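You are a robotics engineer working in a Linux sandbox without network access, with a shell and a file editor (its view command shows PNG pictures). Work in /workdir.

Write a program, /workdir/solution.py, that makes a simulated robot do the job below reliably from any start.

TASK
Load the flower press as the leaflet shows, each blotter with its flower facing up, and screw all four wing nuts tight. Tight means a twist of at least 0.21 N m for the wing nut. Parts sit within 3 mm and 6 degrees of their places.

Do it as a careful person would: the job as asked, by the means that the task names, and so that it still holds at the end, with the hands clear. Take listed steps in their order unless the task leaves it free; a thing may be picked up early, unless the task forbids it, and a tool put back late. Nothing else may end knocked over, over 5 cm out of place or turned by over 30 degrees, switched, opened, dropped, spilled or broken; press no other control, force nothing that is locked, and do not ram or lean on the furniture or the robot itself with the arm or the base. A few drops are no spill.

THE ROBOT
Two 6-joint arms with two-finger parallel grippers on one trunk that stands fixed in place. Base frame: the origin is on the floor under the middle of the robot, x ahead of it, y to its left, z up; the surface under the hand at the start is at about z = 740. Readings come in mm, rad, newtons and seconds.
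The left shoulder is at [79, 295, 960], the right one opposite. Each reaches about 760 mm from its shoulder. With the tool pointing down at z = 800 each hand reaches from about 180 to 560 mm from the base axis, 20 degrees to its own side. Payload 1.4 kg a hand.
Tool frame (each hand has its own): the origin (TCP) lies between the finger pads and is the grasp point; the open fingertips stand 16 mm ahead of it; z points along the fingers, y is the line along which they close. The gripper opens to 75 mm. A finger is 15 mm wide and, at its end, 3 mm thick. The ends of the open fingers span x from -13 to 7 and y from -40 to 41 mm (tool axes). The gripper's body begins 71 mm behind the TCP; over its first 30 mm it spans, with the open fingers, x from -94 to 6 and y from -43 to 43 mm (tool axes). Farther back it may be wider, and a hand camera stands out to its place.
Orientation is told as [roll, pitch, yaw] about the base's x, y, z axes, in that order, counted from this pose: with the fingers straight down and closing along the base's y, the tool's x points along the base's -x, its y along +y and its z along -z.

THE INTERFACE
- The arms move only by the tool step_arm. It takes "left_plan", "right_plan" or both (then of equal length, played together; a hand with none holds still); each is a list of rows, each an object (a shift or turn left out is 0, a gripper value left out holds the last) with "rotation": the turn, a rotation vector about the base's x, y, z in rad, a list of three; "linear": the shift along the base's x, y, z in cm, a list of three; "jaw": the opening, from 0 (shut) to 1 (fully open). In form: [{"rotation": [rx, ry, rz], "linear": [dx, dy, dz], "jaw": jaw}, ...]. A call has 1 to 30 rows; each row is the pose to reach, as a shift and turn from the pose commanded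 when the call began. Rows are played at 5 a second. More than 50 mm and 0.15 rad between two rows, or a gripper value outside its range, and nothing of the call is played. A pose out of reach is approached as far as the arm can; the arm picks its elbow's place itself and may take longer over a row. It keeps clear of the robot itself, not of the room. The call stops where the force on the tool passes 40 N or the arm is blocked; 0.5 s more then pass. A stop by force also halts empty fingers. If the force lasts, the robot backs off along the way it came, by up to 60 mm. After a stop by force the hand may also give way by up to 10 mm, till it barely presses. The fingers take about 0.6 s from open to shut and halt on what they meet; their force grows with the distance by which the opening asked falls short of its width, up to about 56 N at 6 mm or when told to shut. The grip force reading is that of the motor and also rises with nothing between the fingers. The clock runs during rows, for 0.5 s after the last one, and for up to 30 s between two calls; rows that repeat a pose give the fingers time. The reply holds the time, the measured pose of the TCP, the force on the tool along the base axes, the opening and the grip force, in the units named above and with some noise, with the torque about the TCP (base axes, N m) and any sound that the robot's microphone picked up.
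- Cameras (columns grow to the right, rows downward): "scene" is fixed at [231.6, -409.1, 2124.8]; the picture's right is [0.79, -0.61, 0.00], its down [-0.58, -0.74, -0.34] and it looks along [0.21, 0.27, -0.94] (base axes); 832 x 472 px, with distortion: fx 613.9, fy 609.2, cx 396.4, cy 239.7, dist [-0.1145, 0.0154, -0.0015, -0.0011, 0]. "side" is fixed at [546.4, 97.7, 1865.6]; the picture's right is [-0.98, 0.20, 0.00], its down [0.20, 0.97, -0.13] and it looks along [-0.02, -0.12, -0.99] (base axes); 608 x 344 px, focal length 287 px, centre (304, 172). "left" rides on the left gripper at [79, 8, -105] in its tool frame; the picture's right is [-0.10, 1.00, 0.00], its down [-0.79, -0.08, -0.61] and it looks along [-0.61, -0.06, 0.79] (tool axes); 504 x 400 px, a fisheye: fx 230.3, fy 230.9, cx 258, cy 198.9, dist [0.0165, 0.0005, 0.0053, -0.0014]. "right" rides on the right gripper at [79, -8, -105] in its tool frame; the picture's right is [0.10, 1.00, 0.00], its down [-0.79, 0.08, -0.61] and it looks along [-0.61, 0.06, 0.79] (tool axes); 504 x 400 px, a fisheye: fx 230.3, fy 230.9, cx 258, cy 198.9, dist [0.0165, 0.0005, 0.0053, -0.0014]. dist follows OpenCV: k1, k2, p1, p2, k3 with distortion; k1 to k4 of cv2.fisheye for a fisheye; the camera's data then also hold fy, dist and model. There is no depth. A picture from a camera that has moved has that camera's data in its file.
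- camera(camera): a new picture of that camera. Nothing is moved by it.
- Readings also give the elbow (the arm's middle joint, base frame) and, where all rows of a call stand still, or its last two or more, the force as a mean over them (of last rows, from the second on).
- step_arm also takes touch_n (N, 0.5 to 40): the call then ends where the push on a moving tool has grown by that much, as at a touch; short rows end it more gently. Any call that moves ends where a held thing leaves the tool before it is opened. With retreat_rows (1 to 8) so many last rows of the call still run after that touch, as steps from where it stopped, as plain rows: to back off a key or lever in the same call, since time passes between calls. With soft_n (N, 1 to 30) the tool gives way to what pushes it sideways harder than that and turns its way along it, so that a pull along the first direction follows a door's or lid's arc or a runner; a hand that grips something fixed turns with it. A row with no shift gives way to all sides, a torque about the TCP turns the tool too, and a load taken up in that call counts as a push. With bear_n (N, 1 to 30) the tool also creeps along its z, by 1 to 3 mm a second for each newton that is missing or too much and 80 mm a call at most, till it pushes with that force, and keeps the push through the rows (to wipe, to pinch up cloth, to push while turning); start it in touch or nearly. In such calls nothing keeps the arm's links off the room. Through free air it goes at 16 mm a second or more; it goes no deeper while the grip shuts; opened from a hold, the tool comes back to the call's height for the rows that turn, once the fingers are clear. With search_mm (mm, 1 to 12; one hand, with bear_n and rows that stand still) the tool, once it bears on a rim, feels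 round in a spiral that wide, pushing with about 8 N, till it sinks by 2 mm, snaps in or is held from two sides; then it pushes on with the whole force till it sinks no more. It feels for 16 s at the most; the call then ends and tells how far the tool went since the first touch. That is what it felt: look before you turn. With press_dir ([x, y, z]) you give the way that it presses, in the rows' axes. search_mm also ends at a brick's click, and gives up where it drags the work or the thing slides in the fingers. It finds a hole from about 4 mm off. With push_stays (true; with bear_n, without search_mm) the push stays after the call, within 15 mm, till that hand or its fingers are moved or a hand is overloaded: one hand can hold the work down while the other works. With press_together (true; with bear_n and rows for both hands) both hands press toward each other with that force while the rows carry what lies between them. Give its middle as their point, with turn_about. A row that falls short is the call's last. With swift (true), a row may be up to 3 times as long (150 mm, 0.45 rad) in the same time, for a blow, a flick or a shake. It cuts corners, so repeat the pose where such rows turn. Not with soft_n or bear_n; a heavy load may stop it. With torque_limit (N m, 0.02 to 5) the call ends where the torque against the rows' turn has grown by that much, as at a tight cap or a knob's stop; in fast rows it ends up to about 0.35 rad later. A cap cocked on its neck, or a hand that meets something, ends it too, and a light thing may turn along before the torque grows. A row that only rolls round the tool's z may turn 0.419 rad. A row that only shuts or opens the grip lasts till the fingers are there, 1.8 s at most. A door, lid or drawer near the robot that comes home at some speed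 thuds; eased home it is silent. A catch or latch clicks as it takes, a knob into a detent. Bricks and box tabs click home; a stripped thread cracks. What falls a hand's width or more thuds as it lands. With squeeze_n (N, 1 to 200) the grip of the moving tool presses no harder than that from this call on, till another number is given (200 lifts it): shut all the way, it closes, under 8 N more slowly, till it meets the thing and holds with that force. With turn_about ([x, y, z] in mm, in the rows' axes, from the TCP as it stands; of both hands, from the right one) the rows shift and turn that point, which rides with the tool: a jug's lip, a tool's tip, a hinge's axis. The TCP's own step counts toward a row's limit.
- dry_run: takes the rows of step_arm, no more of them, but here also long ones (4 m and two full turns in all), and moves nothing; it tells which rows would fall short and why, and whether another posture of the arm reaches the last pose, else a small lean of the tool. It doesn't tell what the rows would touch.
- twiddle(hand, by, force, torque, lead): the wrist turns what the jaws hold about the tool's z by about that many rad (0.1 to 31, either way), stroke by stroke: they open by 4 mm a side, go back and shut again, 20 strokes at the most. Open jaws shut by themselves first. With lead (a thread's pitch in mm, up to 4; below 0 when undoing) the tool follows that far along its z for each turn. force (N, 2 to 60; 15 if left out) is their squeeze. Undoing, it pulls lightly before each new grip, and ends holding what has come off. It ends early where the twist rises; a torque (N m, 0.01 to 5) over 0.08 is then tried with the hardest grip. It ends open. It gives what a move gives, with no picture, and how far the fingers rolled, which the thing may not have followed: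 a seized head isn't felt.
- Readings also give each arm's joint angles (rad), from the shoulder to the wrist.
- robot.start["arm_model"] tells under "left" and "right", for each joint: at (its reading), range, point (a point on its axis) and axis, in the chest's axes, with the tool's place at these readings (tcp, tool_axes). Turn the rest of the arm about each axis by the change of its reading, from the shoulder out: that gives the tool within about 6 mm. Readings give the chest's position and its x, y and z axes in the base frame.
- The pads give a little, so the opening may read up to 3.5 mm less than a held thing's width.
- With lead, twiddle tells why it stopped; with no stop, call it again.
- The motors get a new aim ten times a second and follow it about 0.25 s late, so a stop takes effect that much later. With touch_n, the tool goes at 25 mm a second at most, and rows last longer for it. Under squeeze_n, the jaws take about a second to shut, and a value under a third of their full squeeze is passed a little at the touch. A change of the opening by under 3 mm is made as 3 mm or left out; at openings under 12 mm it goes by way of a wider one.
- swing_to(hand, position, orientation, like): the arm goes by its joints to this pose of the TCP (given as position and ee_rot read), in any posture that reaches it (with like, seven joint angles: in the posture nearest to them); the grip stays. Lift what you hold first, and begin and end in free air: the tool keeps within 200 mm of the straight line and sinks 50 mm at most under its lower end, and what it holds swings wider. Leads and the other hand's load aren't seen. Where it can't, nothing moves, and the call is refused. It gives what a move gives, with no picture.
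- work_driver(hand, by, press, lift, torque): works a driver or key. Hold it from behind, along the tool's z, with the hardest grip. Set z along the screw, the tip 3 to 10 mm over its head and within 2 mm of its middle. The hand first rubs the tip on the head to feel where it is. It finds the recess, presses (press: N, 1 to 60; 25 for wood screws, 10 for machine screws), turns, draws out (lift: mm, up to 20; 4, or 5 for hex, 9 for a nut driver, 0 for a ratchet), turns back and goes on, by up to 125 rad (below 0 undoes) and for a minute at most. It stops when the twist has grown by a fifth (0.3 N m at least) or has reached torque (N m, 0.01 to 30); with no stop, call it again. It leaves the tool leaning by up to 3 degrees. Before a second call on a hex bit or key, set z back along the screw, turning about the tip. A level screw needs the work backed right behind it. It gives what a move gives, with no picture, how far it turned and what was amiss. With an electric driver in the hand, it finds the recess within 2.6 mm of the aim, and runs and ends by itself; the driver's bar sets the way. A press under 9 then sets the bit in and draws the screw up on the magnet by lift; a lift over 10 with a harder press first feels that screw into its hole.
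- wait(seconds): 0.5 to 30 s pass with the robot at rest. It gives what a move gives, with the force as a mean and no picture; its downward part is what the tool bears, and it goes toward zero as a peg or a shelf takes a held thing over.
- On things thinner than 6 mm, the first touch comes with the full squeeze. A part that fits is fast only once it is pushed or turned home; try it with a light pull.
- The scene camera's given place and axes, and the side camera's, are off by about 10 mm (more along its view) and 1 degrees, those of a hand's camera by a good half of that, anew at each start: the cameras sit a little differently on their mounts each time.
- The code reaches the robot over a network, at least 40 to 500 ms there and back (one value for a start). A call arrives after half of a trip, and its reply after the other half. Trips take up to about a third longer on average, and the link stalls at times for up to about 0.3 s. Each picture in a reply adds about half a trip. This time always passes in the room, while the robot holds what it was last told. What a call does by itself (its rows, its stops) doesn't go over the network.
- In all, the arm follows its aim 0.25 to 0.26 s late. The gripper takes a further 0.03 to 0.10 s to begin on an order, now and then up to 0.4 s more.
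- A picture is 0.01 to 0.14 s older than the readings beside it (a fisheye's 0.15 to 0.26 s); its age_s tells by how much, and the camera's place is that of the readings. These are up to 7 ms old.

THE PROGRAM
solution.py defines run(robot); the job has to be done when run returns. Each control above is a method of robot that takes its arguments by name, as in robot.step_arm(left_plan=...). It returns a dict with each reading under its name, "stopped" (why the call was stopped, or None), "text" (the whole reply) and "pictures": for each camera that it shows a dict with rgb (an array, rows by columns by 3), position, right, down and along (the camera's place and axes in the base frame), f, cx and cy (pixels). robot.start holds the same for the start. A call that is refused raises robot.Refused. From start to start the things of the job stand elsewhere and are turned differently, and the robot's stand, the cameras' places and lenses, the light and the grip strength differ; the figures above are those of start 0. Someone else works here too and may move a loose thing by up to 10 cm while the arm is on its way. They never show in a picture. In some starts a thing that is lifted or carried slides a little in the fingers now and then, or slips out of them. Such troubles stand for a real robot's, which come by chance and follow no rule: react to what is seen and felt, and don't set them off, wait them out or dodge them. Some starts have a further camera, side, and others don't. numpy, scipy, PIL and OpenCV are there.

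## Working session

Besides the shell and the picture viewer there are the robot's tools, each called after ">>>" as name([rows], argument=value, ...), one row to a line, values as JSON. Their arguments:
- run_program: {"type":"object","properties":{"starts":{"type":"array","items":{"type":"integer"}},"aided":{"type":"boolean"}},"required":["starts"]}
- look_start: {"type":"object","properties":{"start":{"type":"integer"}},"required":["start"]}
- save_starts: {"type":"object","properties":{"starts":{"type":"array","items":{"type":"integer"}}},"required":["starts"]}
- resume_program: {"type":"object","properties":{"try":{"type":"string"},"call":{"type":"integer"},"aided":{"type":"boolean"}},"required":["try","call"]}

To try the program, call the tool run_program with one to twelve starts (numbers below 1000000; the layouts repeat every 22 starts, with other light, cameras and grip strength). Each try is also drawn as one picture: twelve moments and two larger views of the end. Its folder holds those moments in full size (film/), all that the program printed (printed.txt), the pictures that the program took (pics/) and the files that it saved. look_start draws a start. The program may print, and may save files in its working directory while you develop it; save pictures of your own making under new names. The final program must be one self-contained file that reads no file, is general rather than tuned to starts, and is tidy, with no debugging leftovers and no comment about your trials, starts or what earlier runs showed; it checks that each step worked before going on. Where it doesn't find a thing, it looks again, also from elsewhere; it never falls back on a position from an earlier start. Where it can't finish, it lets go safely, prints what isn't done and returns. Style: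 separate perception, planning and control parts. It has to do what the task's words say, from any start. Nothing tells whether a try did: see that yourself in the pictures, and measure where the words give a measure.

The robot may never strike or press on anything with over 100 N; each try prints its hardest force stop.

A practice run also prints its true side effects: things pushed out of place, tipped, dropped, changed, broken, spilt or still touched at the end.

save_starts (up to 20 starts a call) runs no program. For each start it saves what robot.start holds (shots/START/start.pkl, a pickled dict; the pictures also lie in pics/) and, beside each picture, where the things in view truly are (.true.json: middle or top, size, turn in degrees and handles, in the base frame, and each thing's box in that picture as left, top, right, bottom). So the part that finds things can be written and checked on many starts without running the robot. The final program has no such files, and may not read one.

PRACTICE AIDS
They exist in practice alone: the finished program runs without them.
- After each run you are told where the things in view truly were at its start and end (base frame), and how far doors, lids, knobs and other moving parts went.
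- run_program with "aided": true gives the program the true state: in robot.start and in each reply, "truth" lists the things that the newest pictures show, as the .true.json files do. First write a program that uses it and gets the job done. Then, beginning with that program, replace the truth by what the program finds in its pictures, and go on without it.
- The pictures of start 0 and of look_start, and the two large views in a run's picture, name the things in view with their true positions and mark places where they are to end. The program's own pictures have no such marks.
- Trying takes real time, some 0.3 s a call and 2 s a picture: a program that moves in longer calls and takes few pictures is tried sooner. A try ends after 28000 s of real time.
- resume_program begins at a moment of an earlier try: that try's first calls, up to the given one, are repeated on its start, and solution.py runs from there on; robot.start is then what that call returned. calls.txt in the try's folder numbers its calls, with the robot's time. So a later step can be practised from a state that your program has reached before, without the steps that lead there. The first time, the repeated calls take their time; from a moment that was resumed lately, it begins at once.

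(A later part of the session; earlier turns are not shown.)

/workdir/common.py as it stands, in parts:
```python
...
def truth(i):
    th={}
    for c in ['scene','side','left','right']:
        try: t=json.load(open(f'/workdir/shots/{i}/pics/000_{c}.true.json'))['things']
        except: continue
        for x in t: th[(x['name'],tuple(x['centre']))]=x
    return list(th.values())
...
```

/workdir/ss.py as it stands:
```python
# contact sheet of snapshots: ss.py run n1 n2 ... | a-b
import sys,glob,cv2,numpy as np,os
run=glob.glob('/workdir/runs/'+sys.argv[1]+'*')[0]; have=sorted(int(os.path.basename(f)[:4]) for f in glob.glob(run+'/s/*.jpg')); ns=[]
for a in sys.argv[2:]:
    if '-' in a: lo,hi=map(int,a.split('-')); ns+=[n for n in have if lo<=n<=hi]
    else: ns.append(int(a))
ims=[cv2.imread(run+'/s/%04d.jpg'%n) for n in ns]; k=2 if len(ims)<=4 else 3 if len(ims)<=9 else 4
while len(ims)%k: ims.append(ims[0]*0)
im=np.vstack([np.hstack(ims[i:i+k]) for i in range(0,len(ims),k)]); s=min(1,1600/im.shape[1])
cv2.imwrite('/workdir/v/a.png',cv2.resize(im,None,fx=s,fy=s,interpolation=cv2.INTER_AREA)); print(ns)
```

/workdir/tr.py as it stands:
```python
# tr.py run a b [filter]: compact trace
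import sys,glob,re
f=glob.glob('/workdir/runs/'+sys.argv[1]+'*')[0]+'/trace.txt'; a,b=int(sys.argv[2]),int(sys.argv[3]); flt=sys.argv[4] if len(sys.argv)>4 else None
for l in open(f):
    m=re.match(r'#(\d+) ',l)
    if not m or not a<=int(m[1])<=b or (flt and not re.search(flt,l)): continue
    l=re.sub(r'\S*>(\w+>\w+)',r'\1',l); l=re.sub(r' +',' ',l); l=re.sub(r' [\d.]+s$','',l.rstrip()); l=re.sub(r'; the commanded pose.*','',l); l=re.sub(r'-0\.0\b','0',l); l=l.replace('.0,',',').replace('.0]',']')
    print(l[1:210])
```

```bash
cd /workdir; python tr.py 044_start167 198 300 | cut -c1-190
```

```text
198 look r _let_slide>confirm | bas0.75 was0.42 nut0.41 inn1.0/0.1 A74
198 STEP put the left felt on t=365 real=505 cpu=48
199 mv r 21 [304.8,-379.9,925.8] w57.4 F [2,-0,-0] T-0.02 travel>move
199 PICK felt [534,484,756] lean0 L pitch0.18 along0 lift0.0 firm1.00 slack13 width46.0 ahead0 head0.01
200 mv l 17 [536.8,483.2,831.7] w58.0 F [1,-1,0] T0.02 travel>move
201 look l _put_on>pick | inn0.9/0.2 A85
202 mv l 7 [536.7,484.6,799.1] w58.0 F [-2,-0,0] T-0.02 pick>descend
202 desc l from 33 miss [0.1,-0.2,0.2,0.1,0.1,0.1] used [-0.6,0.1,-2.7] lag [-0.8,0.3,-2.9]
203 look l _put_on>pick | inn0.7/0.1 A83
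204 mv l 7 [536.8,485,784.5] w58.0 F [-0,-0,1] T0.00 settle>descend
204 desc l from 16 miss [0.4,0.6,1.2,0.1,0,0] used [-0.8,0.3,-2.9] lag [-1.2,-0.2,-4.1]
205 mv l 7 [534.5,484,766.9] w58.0 F [1,0,1] T-0.01 settle>descend
205 desc l from 15 miss [-2,-0.6,-2.3,0,0.2,-0.1] used [-1.1,0,-3.6] lag [0.9,0.6,-1.2]
206 mv l 9 [537,485.2,770.9] w58.0 F [-2,-0,1] T0.02 settle>descend
206 desc l from -2 miss [0.5,0.6,1.6,0.1,0.1,-0.1] used [0.1,0.4,-2.2] lag [-0.5,-0.2,-3.8]
207 look l _put_on>pick | was0.23 was0.31 inn0.5/0.1 A77w
208 mv l 2 [537.8,485.5,768.5] w39.4 F [9,3,1] T-0.01 pick>set_opening
209 mv l 11 [534.1,483.7,793] w39.1 F [0,-0,-1] T-0.02 _put_on>pick
210 look l _put_on>pick | fel0.75 was0.45 | held [1.2,0,10.6] inn0.4/0.0 A79w
211 mv l 30 [343.1,36.4,855.4] w20.1 F [3,-1,1] T-0.02 travel>move !! stopped in row 30 (left hand): the held thing left the tool
212 mv l 3 [342.5,35.6,855.1] w0.0 F [-0,-0,0] T0.07 move>_find_command
212 SETBACK the left hand stopped in row 30 (left hand): the held thing left the tool travel>move
213 mv l 9 [344.6,37,929.3] w75.0 F [1,-2,0] T-0.02 travel>move
214 look l find>look_at | bas0.47 pin0.14 inn0.8/0.1 A62f
215 mv l 23 [314.6,379.1,923.5] w75.0 F [2,-1,-0] T-0.01 travel>move
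216 mv r 24 [306.9,-8.7,931.2] w75.0 F [-1,-2,-0] T-0.01 travel>move
217 look r find>look_at | bas0.46 pin0.14 inn0.7/0.1 A58f
218 mv r 24 [306,-377.7,924.8] w75.0 F [3,0,0] T-0.04 travel>move
219 mv l 16 [299,111.4,928.8] w75.0 F [-2,1,0] T-0.01 travel>move
220 look l find>look_at | bas0.49 pin0.22 nut0.46 inn0.5/0.1 A59f
221 mv l 16 [317.1,378.7,928.2] w75.0 F [0,0,-1] T-0.01 travel>move
222 mv r 23 [403.5,-18,927.3] w75.0 F [-2,-3,-0] T0.03 travel>move
223 look r find>look_at | bas0.39 pin0.12 nut0.48 inn0.5/0.0 A60BB
224 mv r 23 [303.8,-380.2,924.8] w75.0 F [1,0,0] T-0.01 travel>move
225 mv l 19 [421.2,111,930.5] w75.0 F [1,-0,0] T0.00 travel>move
226 look l find>look_at | bas0.51 pin0.21 inn1.5/0.1 A68
227 mv l 19 [314.3,379.8,924.8] w75.0 F [2,0,0] T0.00 travel>move
228 mv r 13 [300.4,-127.1,926.9] w75.0 F [-1,-1,-1] T-0.02 travel>move
229 look r find>look_at | bas0.61 pin0.07 inn0.8/0.2 A71f
230 mv r 13 [468.2,-25.2,918.6] w75.0 F [-2,-2,-0] T0.01 travel>move
231 look r find>look_at | bas0.37 pin0.11 inn1.2/0.2 A69B
232 mv r 9 [422,-127.5,924.7] w75.0 F [2,1,0] T-0.01 travel>move
233 look r find>look_at | bas0.53 pin0.14 inn1.3/0.1 A74
234 mv r 19 [304.4,-380.2,925.3] w75.0 F [0,-1,1] T-0.01 travel>move
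235 mv l 16 [498.4,117.9,930.2] w75.0 F [-3,1,-1] T-0.03 travel>move
236 look l find>look_at | bas0.55 pin0.14 fel0.25 inn0.7/0.1 A77
237 mv l 16 [303.4,236.4,925.7] w75.0 F [1,-0,-0] T0.00 travel>move
238 look l find>look_at | bas0.54 pin0.14 fel0.32 inn0.7/0.2 A62f
239 mv l 10 [422.3,234.9,929.8] w75.0 F [-2,-1,-0] T-0.01 travel>move
240 look l find>look_at | bas0.54 pin0.14 fel0.39 inn0.5/0.0 A69
241 mv l 14 [312.9,377.9,927.4] w75.0 F [1,-0,0] T0.01 travel>move
242 mv r 20 [488.6,-136,925.7] w75.0 F [-2,-1,-0] T0.02 travel>move
243 look r find>look_at | bas0.56 pin0.13 inn0.6/0.0 A81
244 mv r 20 [305.5,-379,924.5] w75.0 F [2,0,1] T0.00 travel>move
245 mv l 16 [514,235.4,930.6] w75.0 F [-5,-0,-2] T-0.03 travel>move
246 look l find>look_at | bas0.62 pin0.28 fel0.28 inn0.4/0.1 A77
247 mv l 16 [314.4,378.9,925.4] w75.0 F [2,0,-1] T-0.05 travel>move
248 mv r 23 [530.7,-31.8,904.8] w75.0 F [-2,-1,-2] T0.03 travel>move
249 look r find>look_at | bas0.41 inn0.2/0.1 A77B
250 mv r 23 [306,-380.3,925.1] w75.0 F [2,-0,0] T-0.01 travel>move
251 mv l 23 [548,125.4,921.5] w75.0 F [-3,1,-0] T0.00 travel>move
252 look l find>look_at | bas0.74 inn1.1/0.0 A90
253 mv l 23 [315.2,377.8,926.8] w75.0 F [2,-0,0] T0.01 travel>move
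254 mv r 9 [300.5,-245.2,925.3] w75.0 F [1,2,0] T0.03 travel>move
255 look r find>look_at | bas0.57 fel0.42 pin0.06 inn0.6/0.1 A67
256 mv r 11 [416.5,-244,926.6] w75.0 F [-2,1,0] T-0.01 travel>move
257 look r find>look_at | bas0.56 fel0.28 pin0.15 inn0.3/0.0 A72
258 mv r 10 [545,-142.2,915.2] w75.0 F [-2,-0,-1] T0.01 travel>move
259 look r find>look_at | bas0.94 inn0.8/0.1 A91
260 mv r 23 [305.9,-379.3,924.7] w75.0 F [2,0,-0] T0.01 travel>move
261 mv l 7 [304.3,358.6,926.1] w75.0 F [2,-0,-0] T0.01 travel>move
262 look l find>look_at +felt[176,111,743] | bas0.55 pin0.20 fel0.43 inn0.3/0.1 A66F
262 PICK felt [532,550,756] lean0 L pitch0.30 along0 lift1.2 firm1.00 slack13 width46.0 ahead0 head0.01 gr
263 mv l 17 [535.9,550.2,831.9] w60.1 F [2,1,1] T-0.01 travel>move
264 look l _put_on>pick | boa0.30 was0.16 was0.19 inn1.1/0.1 A55
265 mv l 7 [536.5,554,803] w60.1 F [0,0,-0] T0.00 pick>descend
265 desc l from 29 miss [2,1.6,0.4,0.1,-0.2,0.1] used [-0.2,0,-3.2] lag [-2.3,-1.5,-3.7]
266 look l _put_on>pick | boa0.20 was0.03 inn0.6/0.1 A52
267 mv l 8 [530.9,551.3,781.1] w60.1 F [2,2,-0] T0.05 settle>descend
267 desc l from 17 miss [-3.2,-1.5,-4.9,-0.1,0.3,0] used [-2.3,-1.5,-3.7] lag [0.9,0,1.3]
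268 mv l 10 [535.4,553.7,790] w60.1 F [0,0,1] T0.01 settle>descend
268 desc l from -5 miss [1.3,1,3.8,0.1,-0.3,0] used [-0.4,-0.6,-0.7] lag [-1.7,-1.5,-4.6]
269 mv l 9 [533.9,553.5,787.6] w60.1 F [0,-0,0] T0.02 settle>descend
269 desc l from 4 miss [-0.2,0.8,1.5,0,0,0] used [-1.1,-1.1,-3.1] lag [-1,-1.9,-4.6]
270 mv l 8 [534.1,553.4,770.9] w60.1 F [-1,-0,1] T-0.04 settle>descend
270 desc l from 18 miss [-0.1,0.5,1.8,0,0,0] used [-1,-1.6,-4] lag [-1,-2,-5.8]
271 look l _put_on>pick | boa0.07 inn0.5/0.0 A59
272 mv l 2 [534.8,553.9,771.1] w39.7 F [2,0,-0] T-0.03 pick>set_opening
273 mv l 11 [531.4,550.6,792.1] w38.1 F [0,0,-1] T-0.03 _put_on>pick
274 look l _put_on>pick | fel0.64 boa0.17 | held [0.7,0,12.1] inn0.4/0.0 A48a48A48
275 mv l 30 [339.8,34.7,863.3] w38.1 F [2,-2,-1] T-0.01 travel>move
276 mv l 4 [341.3,33.3,857.8] w38.1 F [0,0,1] T0.00 travel>move
277 look l thread>gaps | bas0.66 fel0.73 pin0.07 fel0.23 was0.27 was0.48 | held [1.7,0,12.7] rel [0.3,42.4,103.9] lean1 true [1,42,101] tilt1 inn1.0/0.1 A70
278 mv l 7 [341.6,32,833.8] w38.1 F [-0,0,0] T-0.01 thread>descend
278 desc l from 22 miss [0.6,-2.6,-2.2,-0.6,-0.1,-0.2] used [-1,-1.8,-4] lag [-1.6,0.7,-1.9]
279 look l thread>gaps | bas0.69 fel0.74 pin0.07 fel0.29 was0.19 was0.34 | held [1.7,0,13] rel [0.6,41.3,79.4] lean1 true [1,42,77] tilt1 inn0.2/0.1 A70
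280 mv l 10 [340.1,35.2,829.7] w38.1 F [1,-0,0] T-0.04 thread>descend
280 desc l from 5 miss [-1,0.5,1.4,-0.1,0.2,-0.1] used [-1.6,0.7,-1.9] lag [-0.8,0.1,-3.3]
281 look l thread>gaps | bas0.68 fel0.71 fel0.48 pin0.06 fel0.26 was0.09 was0.39 nut0.45 | held [1.6,0,13.2] rel [-0.4,45.2,75.3] lean0 true [0,45,73] tilt0 inn0.9/0.2 A69
282 mv l 10 [340,34.9,828.9] w38.1 F [-0,-1,1] T0.01 thread>descend
282 desc l from 1 miss [-0.3,1,0.5,-0.1,0.1,0.1] used [-1.1,0.4,-2.7] lag [-0.7,-0.5,-3.2]
283 look l thread>gaps | bas0.70 fel0.71 pin0.06 fel0.35 was0.16 was0.39 nut0.50 | held [1.6,0,13.2] rel [-0.2,45.1,74.6] lean0 true [0,45,73] tilt0 inn0.2/0.1 A71
284 mv l 10 [340.5,33.8,827.8] w38.1 F [-1,0,0] T-0.02 thread>descend
284 desc l from 1 miss [0.6,0.3,-0.5,0.2,-0.2,0.2] used [-0.9,-0.2,-3] lag [-1.2,-0.1,-2.4]
285 look l thread>gaps | bas0.69 fel0.74 pin0.08 fel0.41 was0.05 was0.34 nut0.46 | held [1.6,0,13.4] rel [0.5,44.1,73.3] lean0 true [1,44,71] tilt1 inn0.4/0.1 A71
286 mv l 7 [340.2,33.6,818] w38.1 F [0,0,2] T-0.01 thread>descend
286 desc l from 11 miss [0.2,-0.1,1.4,0.1,-0.1,0.2] used [-1.1,-0.1,-2.7] lag [-1.2,0,-4.1]
287 look l thread>gaps | bas0.68 fel0.70 fel0.47 pin0.08 fel0.31 was0.07 was0.33 nut0.49 | held [1.6,0,13.4] rel [0.3,44.3,63.3] lean0 true [1,44,61] tilt1 inn0.4/0.0 A68
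288 mv l 8 [340.1,34.2,798.9] w38.1 F [0,-0,1] T-0.04 thread>_let_slide !! stopped in row 8 (left hand): the force on the tool passed its limit at 40 N (the readings are from after the stop)
289 mv l 3 [340.1,34.3,798.8] w38.1 F [0,1,1] T0.02 _let_slide>_find_command !! None ['stops so far: 1, the hardest at 40 N']
289 SETBACK the left hand stopped in row 8 (left hand): the force on the tool passed its limit at 40 N (the readings are from after the stop) thread>_let_slide
290 mv l 9 [339.3,34.7,862.7] w38.1 F [1,-1,-1] T-0.01 rise>move !! None ['stops so far: 1, the hardest at 40 N']
291 mv l 15 [335.5,201.2,806.2] w38.1 F [-0,-0,1] T0.02 travel>move !! None ['stops so far: 1, the hardest at 40 N']
292 look l _set_down>put_down | tra0.36 bas0.52 fel0.72 pin0.16 fel0.49 was0.00 nut0.07 was0.26 | held [1.5,0,13.5] inn2.3/0.1 A53
293 mv l 8 [333.7,203.9,769.1] w38.1 F [-0,-1,1] T0.05 put_down>descend !! None ['stops so far: 1, the hardest at 40 N']
293 desc l from 35 miss [-2.1,-0.1,-2,0,-0.2,-0.2] used [-1.2,-0.1,-2.7] lag [1.1,0.3,-0.6]
294 mv l 8 [334.9,203.8,759] w37.8 F [-2,1,6] T-0.02 put_down>descend !! None ['stops so far: 1, the hardest at 40 N']
294 desc l from 13 miss [-0.9,-0.1,3,0.2,0.4,-0.3] used [1.1,0.3,-0.6] lag [2,0.5,-3.5]
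294 PUT felt [334,209.9,746.1] lean0 roll0 pitch0.29 yaw-0.00 tilt0.00 low742.8 tips740.0
295 mv l 2 [334.6,211,759.6] w56.7 F [-2,3,9] T-0.01 put_down>set_opening !! None ['stops so far: 1, the hardest at 40 N']
296 mv l 8 [334.9,205,802.8] w57.0 F [1,1,-1] T0.00 put_down>shift !! None ['stops so far: 1, the hardest at 40 N']
297 mv l 4 [335.1,205,802.4] w57.0 F [1,-0,-0] T-0.02 free_hands>_withdraw !! None ['stops so far: 1, the hardest at 40 N']
298 mv l 2 [335.4,205,802.4] w67.0 F [1,0,0] T0.00 _withdraw>set_opening !! None ['stops so far: 1, the hardest at 40 N']
299 mv l 9 [333.5,204.4,861.2] w67.0 F [-0,1,-1] T-0.04 rise>move !! None ['stops so far: 1, the hardest at 40 N']
299 PICK felt [334,217,743] lean0 L pitch0.00 along14 lift3.5 firm1.00 slack13 width46.0 ahead0 head-0.00 gr
300 mv l 9 [350.6,211.6,815.8] w58.9 F [0,-0,-0] T0.04 travel>move !! None ['stops so far: 1, the hardest at 40 N']
```

```bash
cd /workdir; cat src/p5_control.py
```

```text
# ======================================================================================
# Control: one hand's moves, grips and looks
# ======================================================================================

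class Setback(Exception):
    """A step didn't work as planned."""


class ShortOfReach(Setback):
    """The arm has stopped short of a pose."""


class Hand:
    """Drives one arm by the poses its tool is truly to have, and feeds the scene with its readings and pictures."""

    ROWS_PER_CALL = 30
    LAG_LIMITS = -spread(8, 7, 0.04, 0.04), spread(8, 16, 0.04, 0.04)

    def __init__(self, robot, finder, name):
        self.robot, self.finder, self.scene, self.name = robot, finder, finder.scene, name
        self.arm = self.scene.arms[name]
        self.take_in(robot.start)
        self.commanded, self.lag, self.descents, self.view = self.reading, np.zeros(6), 0, None
        picture = robot.start["pictures"][name]
        camera = make_pose(picture["position"], np.array([picture["right"], picture["down"], picture["along"]]).T)
        self.arm.mount = squared_up(inverse(self.reading) @ camera)

    @property
    def pose(self):
        return self.arm.pose

    @property
    def held(self):
        return next((body for body in self.scene.known() if body.carrier is self.arm), None)

    def take_in(self, reply):
        rotation = Rotation.from_euler("xyz", reply[self.name + "_ee_rot"]).as_matrix() @ TOOL_DOWN
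        self.reading = make_pose(reply[self.name + "_position"], rotation)
        self.clock, self.twist_torque = reply["clock"], reply[self.name + "_torque"][2]
        self.arm.opening = reply[self.name + "_width"]
        self.scene.arm_moved(self.arm, self.arm.inverse(self.reading)[0])

    def play(self, commands, opening=None, **options):
        """Plays poses, given as the readings they are to bring; False if a torque limit ended them."""
        for first in range(0, len(commands), self.ROWS_PER_CALL):
            part = [self.arm.drawn_in(command) for command in commands[first:first + self.ROWS_PER_CALL]]
            twists = [twist_between(self.commanded, command) for command in part]
            rows = [{"linear": (twist[:3] / 10).tolist(), "rotation": twist[3:].tolist()} for twist in twists]
            if opening is not None:
                rows[0]["jaw"] = float(np.clip(opening / FULL_OPENING, 0, 1))
            reply = self.robot.step_arm(**{self.name + "_plan": rows}, **options)
            self.take_in(reply)
            self.commanded = part[-1]
            if reply["stopped"]:
                self._find_command()
                if "torque_limit" in options:
                    return False
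                raise Setback(f"the {self.name} hand {reply['stopped'].split(';')[0]}")
            if any(key.startswith(self.name + " hand out of reach") for key in reply):
                self._find_command()
                raise ShortOfReach(f"the {self.name} hand doesn't reach where it is to go")
        return True

    def _find_command(self):
        """After a stop the robot has a command of its own choosing, which shows where the arm comes to rest."""
        self.take_in(self.robot.step_arm(**{self.name + "_plan": [{"linear": [0, 0, 0]}] * 3}))
        self.commanded = self.reading

    def reading_for(self, pose):
        return self.arm.forward(self.arm.angles_for(pose)[0])[0]

    def glide(self, ends, speeds, turn_rate=0.13, hold=3, **options):
        """Goes straight from command to command, at so many mm and rad a row, and lets the arm come to rest."""
        commands = [self.commanded]
        for end, speed in zip(ends, np.broadcast_to(speeds, len(ends))):
            start = commands[-1]
            twist = twist_between(start, end)
            rows = int(np.ceil(max(np.linalg.norm(twist[:3]) / speed, np.linalg.norm(twist[3:]) / turn_rate, 1)))
            commands += [nudged(start, twist * (row + 1) / rows) for row in range(rows)]
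        return self.play(commands[1:] + commands[-1:] * hold, **options)

    def move(self, *poses, speed=35.0, **options):
        return self.glide([self.reading_for(pose) for pose in poses], speed, **options)

    def travel(self, goal, **options):
        self.descents = 0
        for _ in range(4):
            with contextlib.suppress(ShortOfReach):
                self.move(*route(self.arm, goal), **options)
                if np.all(np.abs(twist_between(self.reading, self.commanded)) < spread(10, 12, 0.05, 0.05)):
                    return
                self._find_command()
        raise Setback(f"the {self.name} hand doesn't arrive where it is to go")

    def rise(self):
        """Goes up to the height for travel."""
        if self.pose[2, 3] < TRAVEL_Z - 15:
            self.move(aloft(self.arm, self.pose), speed=12.0)

    def shift(self, height, speed=12.0, **options):
        """Moves the command straight up or down."""
        self.glide([raised(self.commanded, height)], speed, **options)

    def descend(self, goal, speed=4.0, may_touch=False):
        """Comes down onto the pose from above, aiming off by the lag that the last descents left.

        The joints' friction makes the arm end the same way whenever it comes the same way.
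        """
        command = nudged(self.reading_for(goal), self.lag)
        run_up = [raised(command, 12)] * 3 if self.pose[2, 3] < goal[2, 3] + 6 else []
        self.glide(run_up + [command], [15.0] * len(run_up) + [speed])
        change = twist_between(self.reading, self.commanded) - self.lag
        change[2] *= not may_touch
        self.descents += 1
        self.lag = np.clip(self.lag + max(1 / self.descents, 0.6) * change, *self.LAG_LIMITS)

    def miss(self, goal, touch=False):
        """How far the tool is from the pose along each axis; the height counts less if a touch decides it."""
        return np.abs(self.pose[:3, 3] - goal[:3, 3]) * [1, 1, 0.4 if touch else 1]

    def settle(self, goal, tolerance, speed=4.0, touch=False):
        """Descends onto the pose, or presses lightly on what is there, until it is met; the distance that is left."""
        for _ in range(4):
            self.descend(raised(goal, -3.0 * touch), speed, touch)
            if np.all(self.miss(goal, touch) < tolerance):
                break
        return self.miss(goal, touch).max()

    def stir(self, radius):
        """Leads the command round a widening level spiral and back, so that a pressed hole can find its stud."""
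        shares = np.arange(1, 21) / 20
        circle = np.stack([np.cos(5 * np.pi * shares), np.sin(5 * np.pi * shares), 0 * shares], 1)
        self.play([shifted(self.commanded, radius * (0.4 + 0.6 * share) * way) for share, way in zip(shares, circle)]
                  + [self.commanded] * 2)

    def set_opening(self, opening, squeeze=200.0):
        self.play([self.commanded] * 2, opening, squeeze_n=squeeze)

    def picture(self):
        return self.robot.camera(camera=self.name)["pictures"][self.name]

    def look(self, seek=()):
        if self.held:
            self.scene.loosen(self.held, spread(0.1, 0.15, 0.003, 0.003))
        if self.held and self.held.kind == "felt":
            self.held.squash = np.clip((self.arm.opening + 0.4) / PLATE_WIDTH, 0.7, 1)
        self.view = self.scene.view_from(self.arm, self.picture())
        self.finder.observe(self.view, self.arm, seek)

    def calibrate_camera(self):
        """Fits the camera's mount to pictures of the fingers; how well they bear it out."""
        shots = []
        for opening in (34.0, 46.0, 60.0, FULL_OPENING):
            self.set_opening(opening)
            shots.append((self.picture(), self.arm.opening))
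        self.arm.mount, support = fit_mount(shots, self.arm.mount)
        return support


class Crew:
    """The two hands, of which one works while the other waits at its own side."""

    def __init__(self, robot, finder):
        self.hands = [Hand(robot, finder, name) for name in finder.scene.arms]

    @property
    def clock(self):
        return max(hand.clock for hand in self.hands)

    def call(self, arm):
        for hand in self.hands:
            if hand.arm is not arm and (hand.pose[1, 3] * hand.arm.side < 290 or hand.pose[2, 3] < TRAVEL_Z - 15):
                self.park(hand)
        return next(hand for hand in self.hands if hand.arm is arm)

    @staticmethod
    def park(hand):
        hand.travel(tool_pose([310, 380 * hand.arm.side, 930]))
```

```bash
cd /workdir; python ss.py 044_start167 210 214 217 262; python - <<'E'
import json
for l in open('/workdir/runs/044_start167/truth.jsonl'):
    k,T=json.loads(l)
    if k in(210,214,262,287,292,324): print(k,[(t[1],t[2],t[3]) for t in T if 'felt' in t[0]])
E
```

```text
[210, 214, 217, 262]
210 [([538.0, 543.0, 756.0], -90.0, 0), ([535.0, 477.0, 781.0], -90.0, 1), ([345.0, -45.0, 765.0], -90.0, 0), ([345.0, 43.0, 765.0], -90.0, 0)]
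214 [([538.0, 543.0, 756.0], -90.0, 0), ([346.0, 43.0, 775.0], -90.0, 0), ([345.0, -45.0, 765.0], -90.0, 0), ([345.0, 43.0, 765.0], -90.0, 0)]
262 [([538.0, 543.0, 756.0], -90.0, 0), ([346.0, 43.0, 775.0], -90.0, 0), ([345.0, -45.0, 765.0], -90.0, 0), ([345.0, 43.0, 765.0], -90.0, 0)]
287 [([346.0, 43.0, 801.0], -90.0, 1), ([346.0, 43.0, 775.0], -90.0, 0), ([345.0, -45.0, 765.0], -90.0, 0), ([345.0, 43.0, 765.0], -90.0, 0)]
292 [([338.0, 205.0, 792.0], -91.0, 1), ([346.0, 45.0, 775.0], -90.0, 0), ([345.0, -44.0, 765.0], -90.0, 0), ([345.0, 43.0, 765.0], -90.0, 0)]
```

View /workdir/v/a.png

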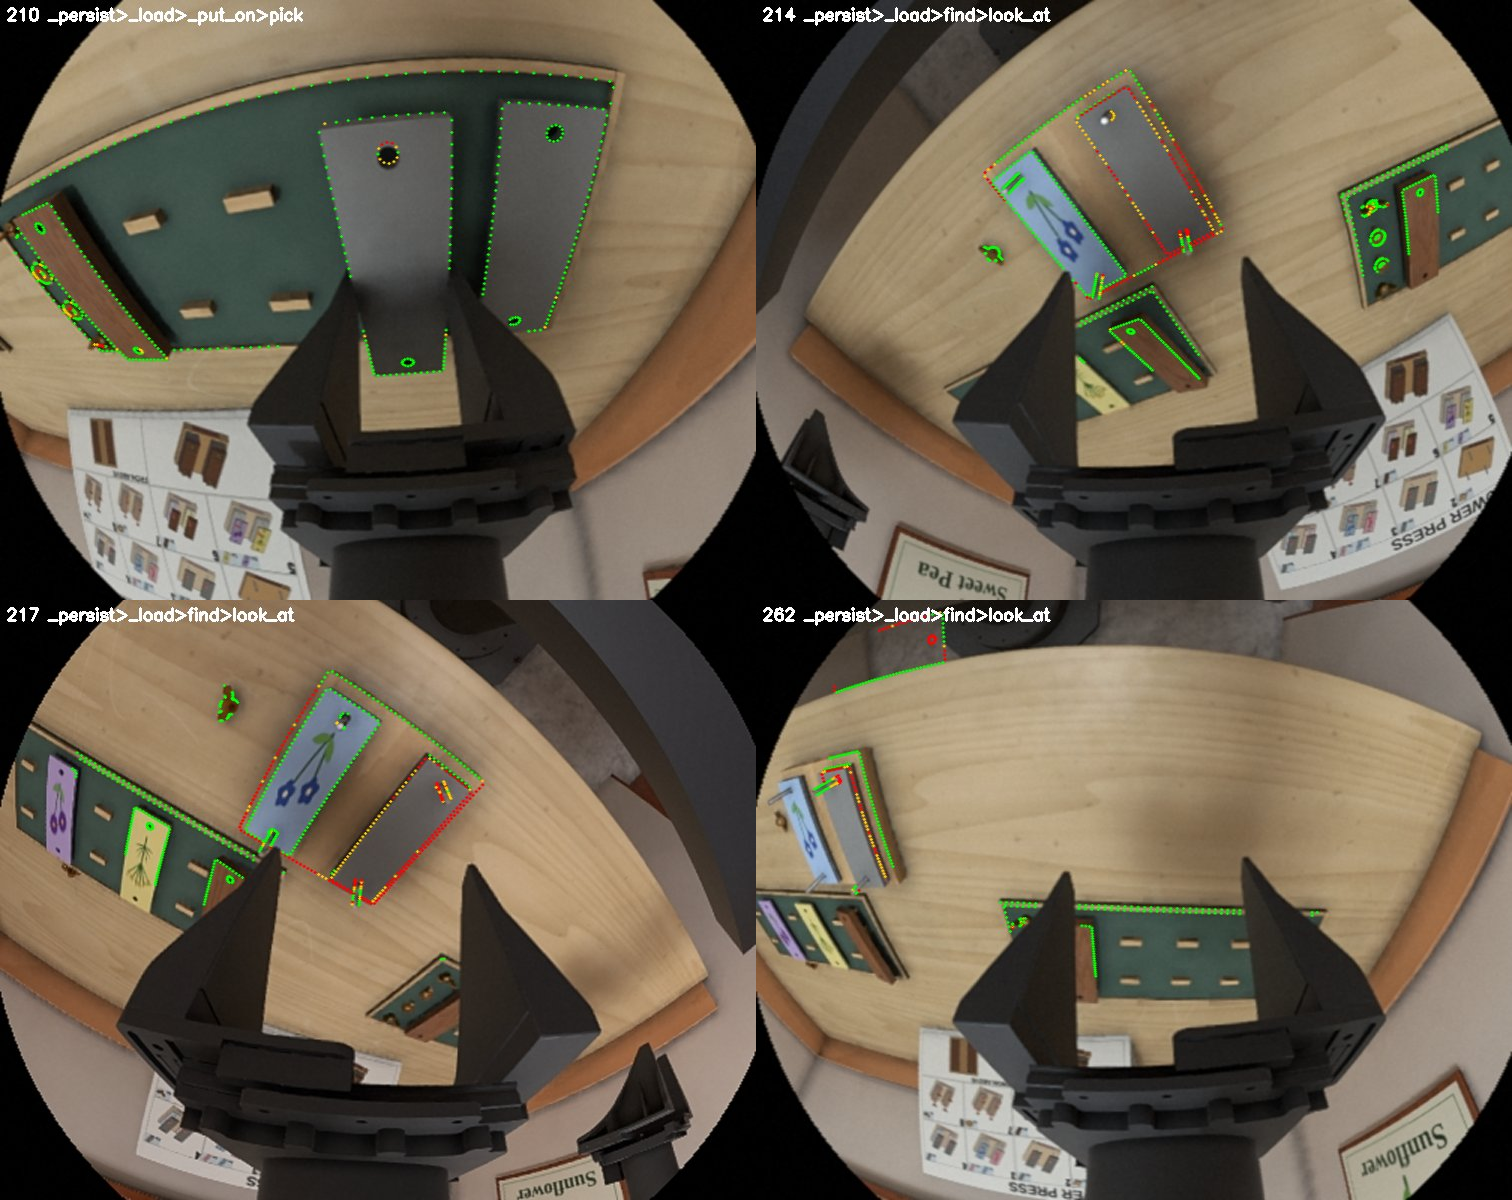

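```bash
cd /workdir; python tr.py 044_start163 764 804 | cut -c1-190; python ss.py 044_start163 766 773 780 787 793 797; python - <<'E'
import json
for l in open('/workdir/runs/044_start163/truth.jsonl'):
    k,T=json.loads(l)
    if 760<k<803: print(k,[(t[1],t[2],t[3]) for t in T if 'nut' in t[0] and t[1][0]>500])
E
grep -c "left the tool" runs/0{2,3,4}*/trace.txt | grep -v ":0"
```

```text
764 look l inspect>look_at | inn0.6/0.1 A85
764 INSPECT nut [645,75.8,746.6] lean89 roll-0 sup0.83
764 PICK nut [645,76,747] lean89 L pitch0.63 along0 lift4.0 firm1.00 slack7 width30.0 ahead0 head-0.26 gr
765 mv l 10 [633.1,66.2,829.1] w36.7 F [-1,-0,1] T0.02 travel>move
766 look l _set_aside>pick | inn2.6/0.6 A84
767 mv l 6 [632.2,67.8,800.4] w36.7 F [-1,-0,1] T0.00 pick>descend
767 desc l from 35 miss [1.3,-1.8,6.2,0.3,0.4,0.1] used [0.5,1.1,1.5] lag [-0.7,2.8,-4.5]
768 look l _set_aside>pick | inn0.5/0.7 A82
769 mv l 9 [630.1,69.8,776.4] w36.7 F [-2,2,1] T0.05 settle>descend
769 desc l from 22 miss [-1.2,-0.4,-1.8,0.3,0.4,-0.2] used [-0.7,2.8,-4.5] lag [0.4,3.3,-2.6]
770 mv l 7 [632.4,69.7,763.1] w36.7 F [-3,1,2] T-0.01 settle>descend
770 desc l from 15 miss [1.1,-0.4,1.8,0.1,-0.1,0.1] used [0,3.1,-3.4] lag [-1.1,3.6,-5.2]
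771 look l _set_aside>pick | nut0.50 inn0.9/0.1 A71
772 mv l 2 [634.6,68.7,763.5] w2.4 F [-1,-1,-0] T0.02 pick>set_opening
773 mv l 2 [635.8,73.7,763.4] w37.2 F [-2,-1,4] T-0.02 pick>set_opening
774 mv l 13 [634.8,72,865.6] w37.4 F [-2,0,0] T-0.03 rise>move
775 mv l 10 [585.2,51.2,839.9] w74.9 F [3,-1,-1] T-0.01 travel>move
776 look l inspect>look_at | inn1.1/0.1 A93
777 mv l 18 [620.3,110.6,816.2] w74.9 F [5,-1,-1] T0.04 travel>move
778 look l inspect>look_at | bas0.66 inn3.8/0.2 A79
779 mv l 15 [606.6,73.8,820.9] w74.9 F [5,-1,0] T-0.01 travel>move
780 look l inspect>look_at | inn0.5/0.0 A87
780 INSPECT nut [664.9,70,748.2] lean2 roll-2 sup0.63
780 SETBACK the fingers didn't get hold of the nut _set_aside>pick
781 mv l 4 [607.4,71.3,825.5] w74.9 F [-4,2,1] T-0.05 free_hands>_withdraw
782 mv l 2 [607.4,71.3,825.5] w74.9 F [-3,2,0] T-0.01 _withdraw>set_opening
783 mv l 7 [602.7,65.6,870.1] w74.9 F [-1,-1,0] T0.00 rise>move
783 PUSH nut [665,70,748] [-18,-44,0] [740, 740, 740, 740, 740, 740, 740]
784 mv l 10 [657.7,74.9,806.3] w5.8 F [3,-1,-0] T-0.03 travel>move
785 look l _set_aside>push | inn10.1/1.1 a37A84
786 mv l 7 [658.9,73.7,779.3] w5.8 F [-3,2,1] T-0.03 push>descend
786 desc l from 24 miss [-0.4,4.3,-2.7,0,0.5,0.1] used [-0.7,3.4,-3.4] lag [-0.2,-0.9,-0.5]
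787 look l _set_aside>push | inn2.4/0.7 A77
788 mv l 8 [662.9,67.4,764.8] w5.8 F [3,-2,2] T-0.02 settle>descend
788 desc l from 18 miss [3.3,-0.6,3.2,-0.2,-0.9,0] used [-0.2,-0.9,-0.5] lag [-2.8,1.2,-3.9]
789 mv l 9 [659.2,66.5,765.8] w5.8 F [-0,-0,1] T0.01 settle>descend
789 desc l from 3 miss [-0.4,-1.5,4.3,0,-0.4,0.1] used [-1.8,0.3,-0.5] lag [-1.4,1.8,-5]
790 mv l 21 [637.9,15.1,767.4] w5.8 F [1,-1,1] T-0.04 _set_aside>push
791 mv l 8 [634,14.5,800] w5.8 F [0,0,-1] T-0.02 _set_aside>push
792 mv l 10 [577.8,-7.5,829.9] w74.9 F [4,-4,-1] T-0.01 travel>move
793 look l inspect>look_at | inn4.4/0.2 A83
794 mv l 18 [621.2,62.8,818] w74.9 F [-1,1,0] T0.02 travel>move
795 look l inspect>look_at | bas0.57 inn5.1/0.3 A73
796 mv l 15 [602.6,25.1,819.3] w74.9 F [3,-2,-1] T0.01 travel>move
797 look l inspect>look_at | inn3.8/0.2 A83
797 INSPECT nut [663.1,29.8,748.4] lean1 roll0 sup0.71
797 SETBACK there is no way to take the nut _load>_set_aside
798 mv l 4 [602.7,22.2,822.5] w74.9 F [-2,2,-0] T-0.01 free_hands>_withdraw
799 mv l 2 [602.7,22.2,822.5] w74.9 F [-2,1,0] T-0.02 _withdraw>set_opening
800 mv l 8 [597,22.2,871.4] w74.9 F [0,0,-0] T-0.04 rise>move
801 mv l 4 [591.2,33,857.9] w74.9 F [5,-2,-0] T-0.01 travel>move
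802 look l find>look_at +nut[664,30,748] | inn1.1/0.0 A91N
802 SETBACK there is no way to take the nut _load>_set_aside
803 mv l 4 [590.7,34.6,856.3] w74.9 F [-0,-0,-0] T0.01 travel>move
804 look l find>look_at +nut[664,31,748] | inn0.4/0.0 A83N
804 SETBACK there is no way to take the nut _load>_set_aside
762 []
764 []
766 []
768 []
771 []
776 []
778 []
780 []
785 []
787 []
793 []
795 []
797 []
802 []
runs/021_start8/trace.txt:4
runs/024_start7/trace.txt:3
runs/024_start8/trace.txt:2
runs/026_start11/trace.txt:2
runs/026_start4/trace.txt:2
runs/026_start7/trace.txt:6
runs/028_start44/trace.txt:9
runs/028_start45/trace.txt:4
runs/028_start46/trace.txt:8
runs/028_start47/trace.txt:6
runs/028_start48/trace.txt:10
runs/028_start49/trace.txt:4
runs/028_start54/trace.txt:10
runs/028_start57/trace.txt:6
runs/028_start58/trace.txt:4
runs/033_start66/trace.txt:6
runs/033_start68/trace.txt:6
runs/033_start69/trace.txt:2
runs/033_start77/trace.txt:4
runs/033_start79/trace.txt:4
runs/034_start88/trace.txt:2
runs/035_start110/trace.txt:8
runs/035_start111/trace.txt:4
runs/035_start112/trace.txt:4
runs/035_start113/trace.txt:4
runs/035_start114/trace.txt:6
runs/035_start119/trace.txt:4
runs/035_start121/trace.txt:4
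runs/035_start123/trace.txt:4
runs/035_start124/trace.txt:4
runs/035_start125/trace.txt:4
runs/035_start126/trace.txt:4
runs/035_start131/trace.txt:4
runs/036_start137/trace.txt:4
runs/036_start138/trace.txt:4
runs/036_start139/trace.txt:4
runs/036_start140/trace.txt:4
runs/036_start142/trace.txt:4
runs/036_start143/trace.txt:4
runs/036_start144/trace.txt:4
runs/036_start150/trace.txt:4
runs/036_start151/trace.txt:4
runs/036_start153/trace.txt:4
runs/044_start154/trace.txt:4
runs/044_start155/trace.txt:4
runs/044_start156/trace.txt:4
runs/044_start157/trace.txt:4
runs/044_start158/trace.txt:4
runs/044_start163/trace.txt:3
runs/044_start167/trace.txt:2
runs/044_start168/trace.txt:4
runs/044_start169/trace.txt:4
runs/044_start170/trace.txt:4
runs/044_start174/trace.txt:4
runs/044_start175/trace.txt:4[ WARN:0@0.011] global loadsave.cpp:275 findDecoder imread_('/workdir/runs/044_start163/s/0773.jpg'): can't open/read file: check file path/integrity
Traceback (most recent call last):
  File "/workdir/ss.py", line 9, in <module>
    im=np.vstack([np.hstack(ims[i:i+k]) for i in range(0,len(ims),k)]); s=min(1,1600/im.shape[1])
                  ~~~~~~~~~^^^^^^^^^^^^
ValueError: all the input arrays must have same number of dimensions, but the array at index 0 has 3 dimension(s) and the array at index 1 has 1 dimension(s)
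```

View /workdir/v/a.png

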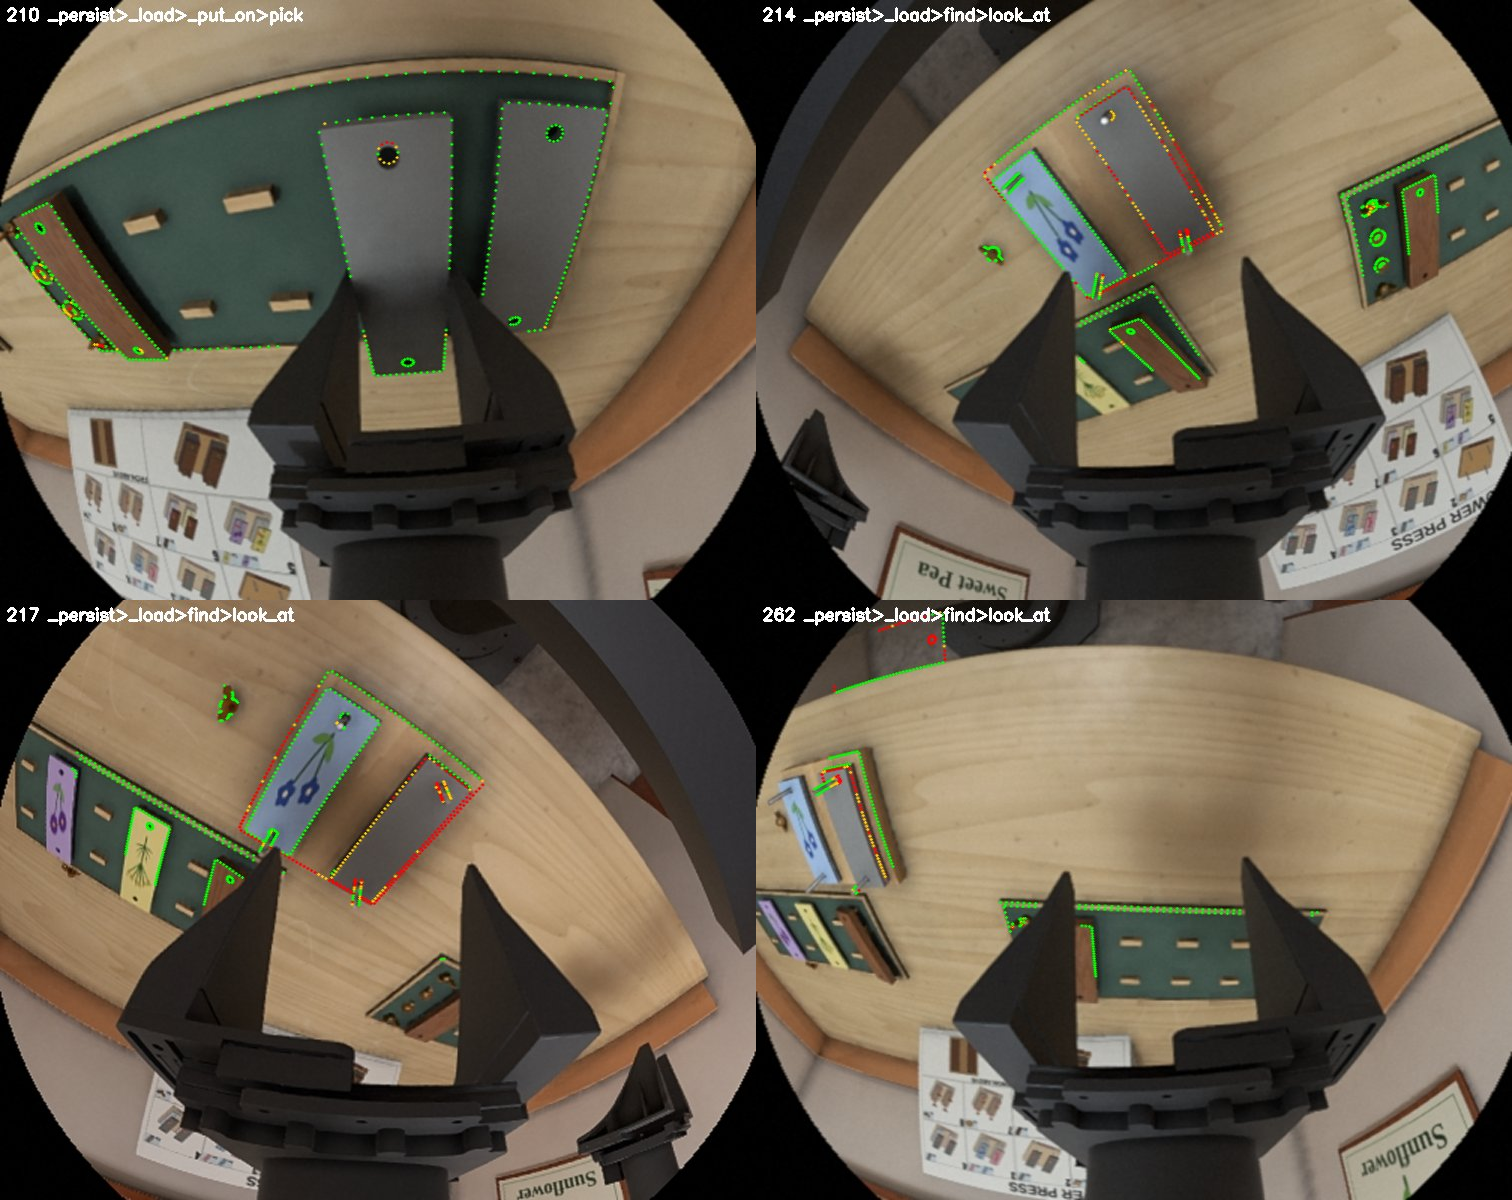

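```bash
cd /workdir; python ss.py 044_start163 768 771 780 797; grep "SETBACK.*left the tool" runs/0{2,3,4}*/trace.txt | cut -c1-200; grep "left the tool" runs/044_start154/trace.txt | cut -c1-250| head -2
```

```text
[768, 771, 780, 797]
runs/021_start8/trace.txt:#260 SETBACK the right hand stopped: stopped in row 5 (right hand): the held thing left the tool; the commanded pose is now the measured one _load>pick>shift
runs/021_start8/trace.txt:#287 SETBACK the right hand stopped: stopped in row 5 (right hand): the held thing left the tool; the commanded pose is now the measured one _load>pick>shift
runs/024_start8/trace.txt:#213 SETBACK the left hand stopped: stopped in row 11 (left hand): the held thing left the tool; the commanded pose is now the measured one _load>pick
runs/026_start11/trace.txt:#167 SETBACK the left hand stopped in row 2 (left hand): the held thing left the tool _set_aside>pick>set_opening
runs/026_start4/trace.txt:#103 SETBACK the left hand stopped in row 11 (left hand): the held thing left the tool _set_aside>put_down>travel>move
runs/026_start7/trace.txt:#117 SETBACK the right hand stopped in row 11 (right hand): the held thing left the tool _load>pick
runs/028_start44/trace.txt:#870 SETBACK the right hand stopped in row 1 (right hand): the held thing left the tool _load>_set_aside>pick>set_opening
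runs/028_start44/trace.txt:#909 SETBACK the right hand stopped in row 1 (right hand): the held thing left the tool _load>_set_aside>pick>set_opening
runs/028_start44/trace.txt:#948 SETBACK the right hand stopped in row 1 (right hand): the held thing left the tool _load>_set_aside>pick>set_opening
runs/028_start46/trace.txt:#976 SETBACK the right hand stopped in row 8 (right hand): the held thing left the tool _load>_set_aside>put_down>descend
runs/028_start46/trace.txt:#1195 SETBACK the left hand stopped in row 1 (left hand): the held thing left the tool _load>_set_aside>pick>set_opening
runs/028_start47/trace.txt:#806 SETBACK the right hand stopped in row 7 (right hand): the held thing left the tool _load>_set_aside>pick
runs/028_start48/trace.txt:#817 SETBACK the left hand stopped in row 1 (left hand): the held thing left the tool _load>_set_aside>pick>set_opening
runs/028_start48/trace.txt:#857 SETBACK the left hand stopped in row 1 (left hand): the held thing left the tool _load>_set_aside>pick>set_opening
runs/028_start48/trace.txt:#873 SETBACK the left hand stopped in row 5 (left hand): the held thing left the tool _load>_set_aside>put_down>travel>move
runs/028_start54/trace.txt:#761 SETBACK the left hand stopped in row 9 (left hand): the held thing left the tool _load>_set_aside>pick
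runs/028_start54/trace.txt:#873 SETBACK the left hand stopped in row 3 (left hand): the held thing left the tool _load>_set_aside>put_down>travel>move
runs/028_start54/trace.txt:#950 SETBACK the left hand stopped in row 6 (left hand): the held thing left the tool _load>_set_aside>put_down>descend
runs/028_start57/trace.txt:#867 SETBACK the right hand stopped in row 10 (right hand): the held thing left the tool _load>_set_aside>pick
runs/033_start66/trace.txt:#90 SETBACK the right hand stopped in row 4 (right hand): the held thing left the tool _persist>_set_aside>put_down>travel>move
runs/033_start66/trace.txt:#156 SETBACK the left hand stopped in row 2 (left hand): the held thing left the tool _persist>_set_aside>pick>set_opening
runs/033_start66/trace.txt:#290 SETBACK the right hand stopped in row 6 (right hand): the held thing left the tool _persist>_set_aside>pick
runs/033_start68/trace.txt:#313 SETBACK the left hand stopped in row 11 (left hand): the held thing left the tool _persist>_set_aside>pick
runs/033_start68/trace.txt:#378 SETBACK the right hand stopped in row 21 (right hand): the held thing left the tool _persist>_set_aside>put_down>travel>move
runs/033_start68/trace.txt:#454 SETBACK the right hand stopped in row 6 (right hand): the held thing left the tool _persist>_set_aside>pick
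runs/033_start69/trace.txt:#120 SETBACK the right hand stopped in row 6 (right hand): the held thing left the tool _persist>_set_aside>pick
runs/033_start77/trace.txt:#233 SETBACK the left hand stopped in row 2 (left hand): the held thing left the tool _persist>_set_aside>pick>set_opening
runs/033_start77/trace.txt:#379 SETBACK the left hand stopped in row 7 (left hand): the held thing left the tool _persist>_set_aside>put_down>descend
runs/033_start79/trace.txt:#120 SETBACK the right hand stopped in row 5 (right hand): the held thing left the tool _persist>_set_aside>put_down>travel>move
runs/033_start79/trace.txt:#306 SETBACK the right hand stopped in row 6 (right hand): the held thing left the tool _persist>_set_aside>pick
runs/034_start88/trace.txt:#70 SETBACK the right hand stopped in row 1 (right hand): the held thing left the tool _persist>_set_aside>pick>set_opening
runs/035_start110/trace.txt:#733 SETBACK the right hand stopped in row 2 (right hand): the held thing left the tool _persist>_load>_set_aside>pick>set_opening
runs/035_start110/trace.txt:#758 SETBACK the right hand stopped in row 5 (right hand): the held thing left the tool _persist>_load>_set_aside>put_down>descend
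runs/035_start114/trace.txt:#314 SETBACK the right hand stopped in row 5 (right hand): the held thing left the tool _persist>_load>thread>travel>move
runs/044_start167/trace.txt:#212 SETBACK the left hand stopped in row 30 (left hand): the held thing left the tool _persist>_load>_put_on>thread>travel>move
#509    mv l 11 [401.1,46.6,816.3] w17.9 F [0,0,0] T-0.01 _persist>_run_down>run_down>_sweep !! stopped in row 4 (left hand): the held thing left the tool; the commanded pose is now the measured one ['stopped in row 4 (left hand): the held thing left
#613    mv l 11 [282.1,47.2,816.0] w18.7 F [-2,0,-0] T-0.05 _persist>_run_down>run_down>_sweep !! stopped in row 11 (left hand): the held thing left the tool; the commanded pose is now the measured one ['stopped in row 11 (left hand): the held thing 
```

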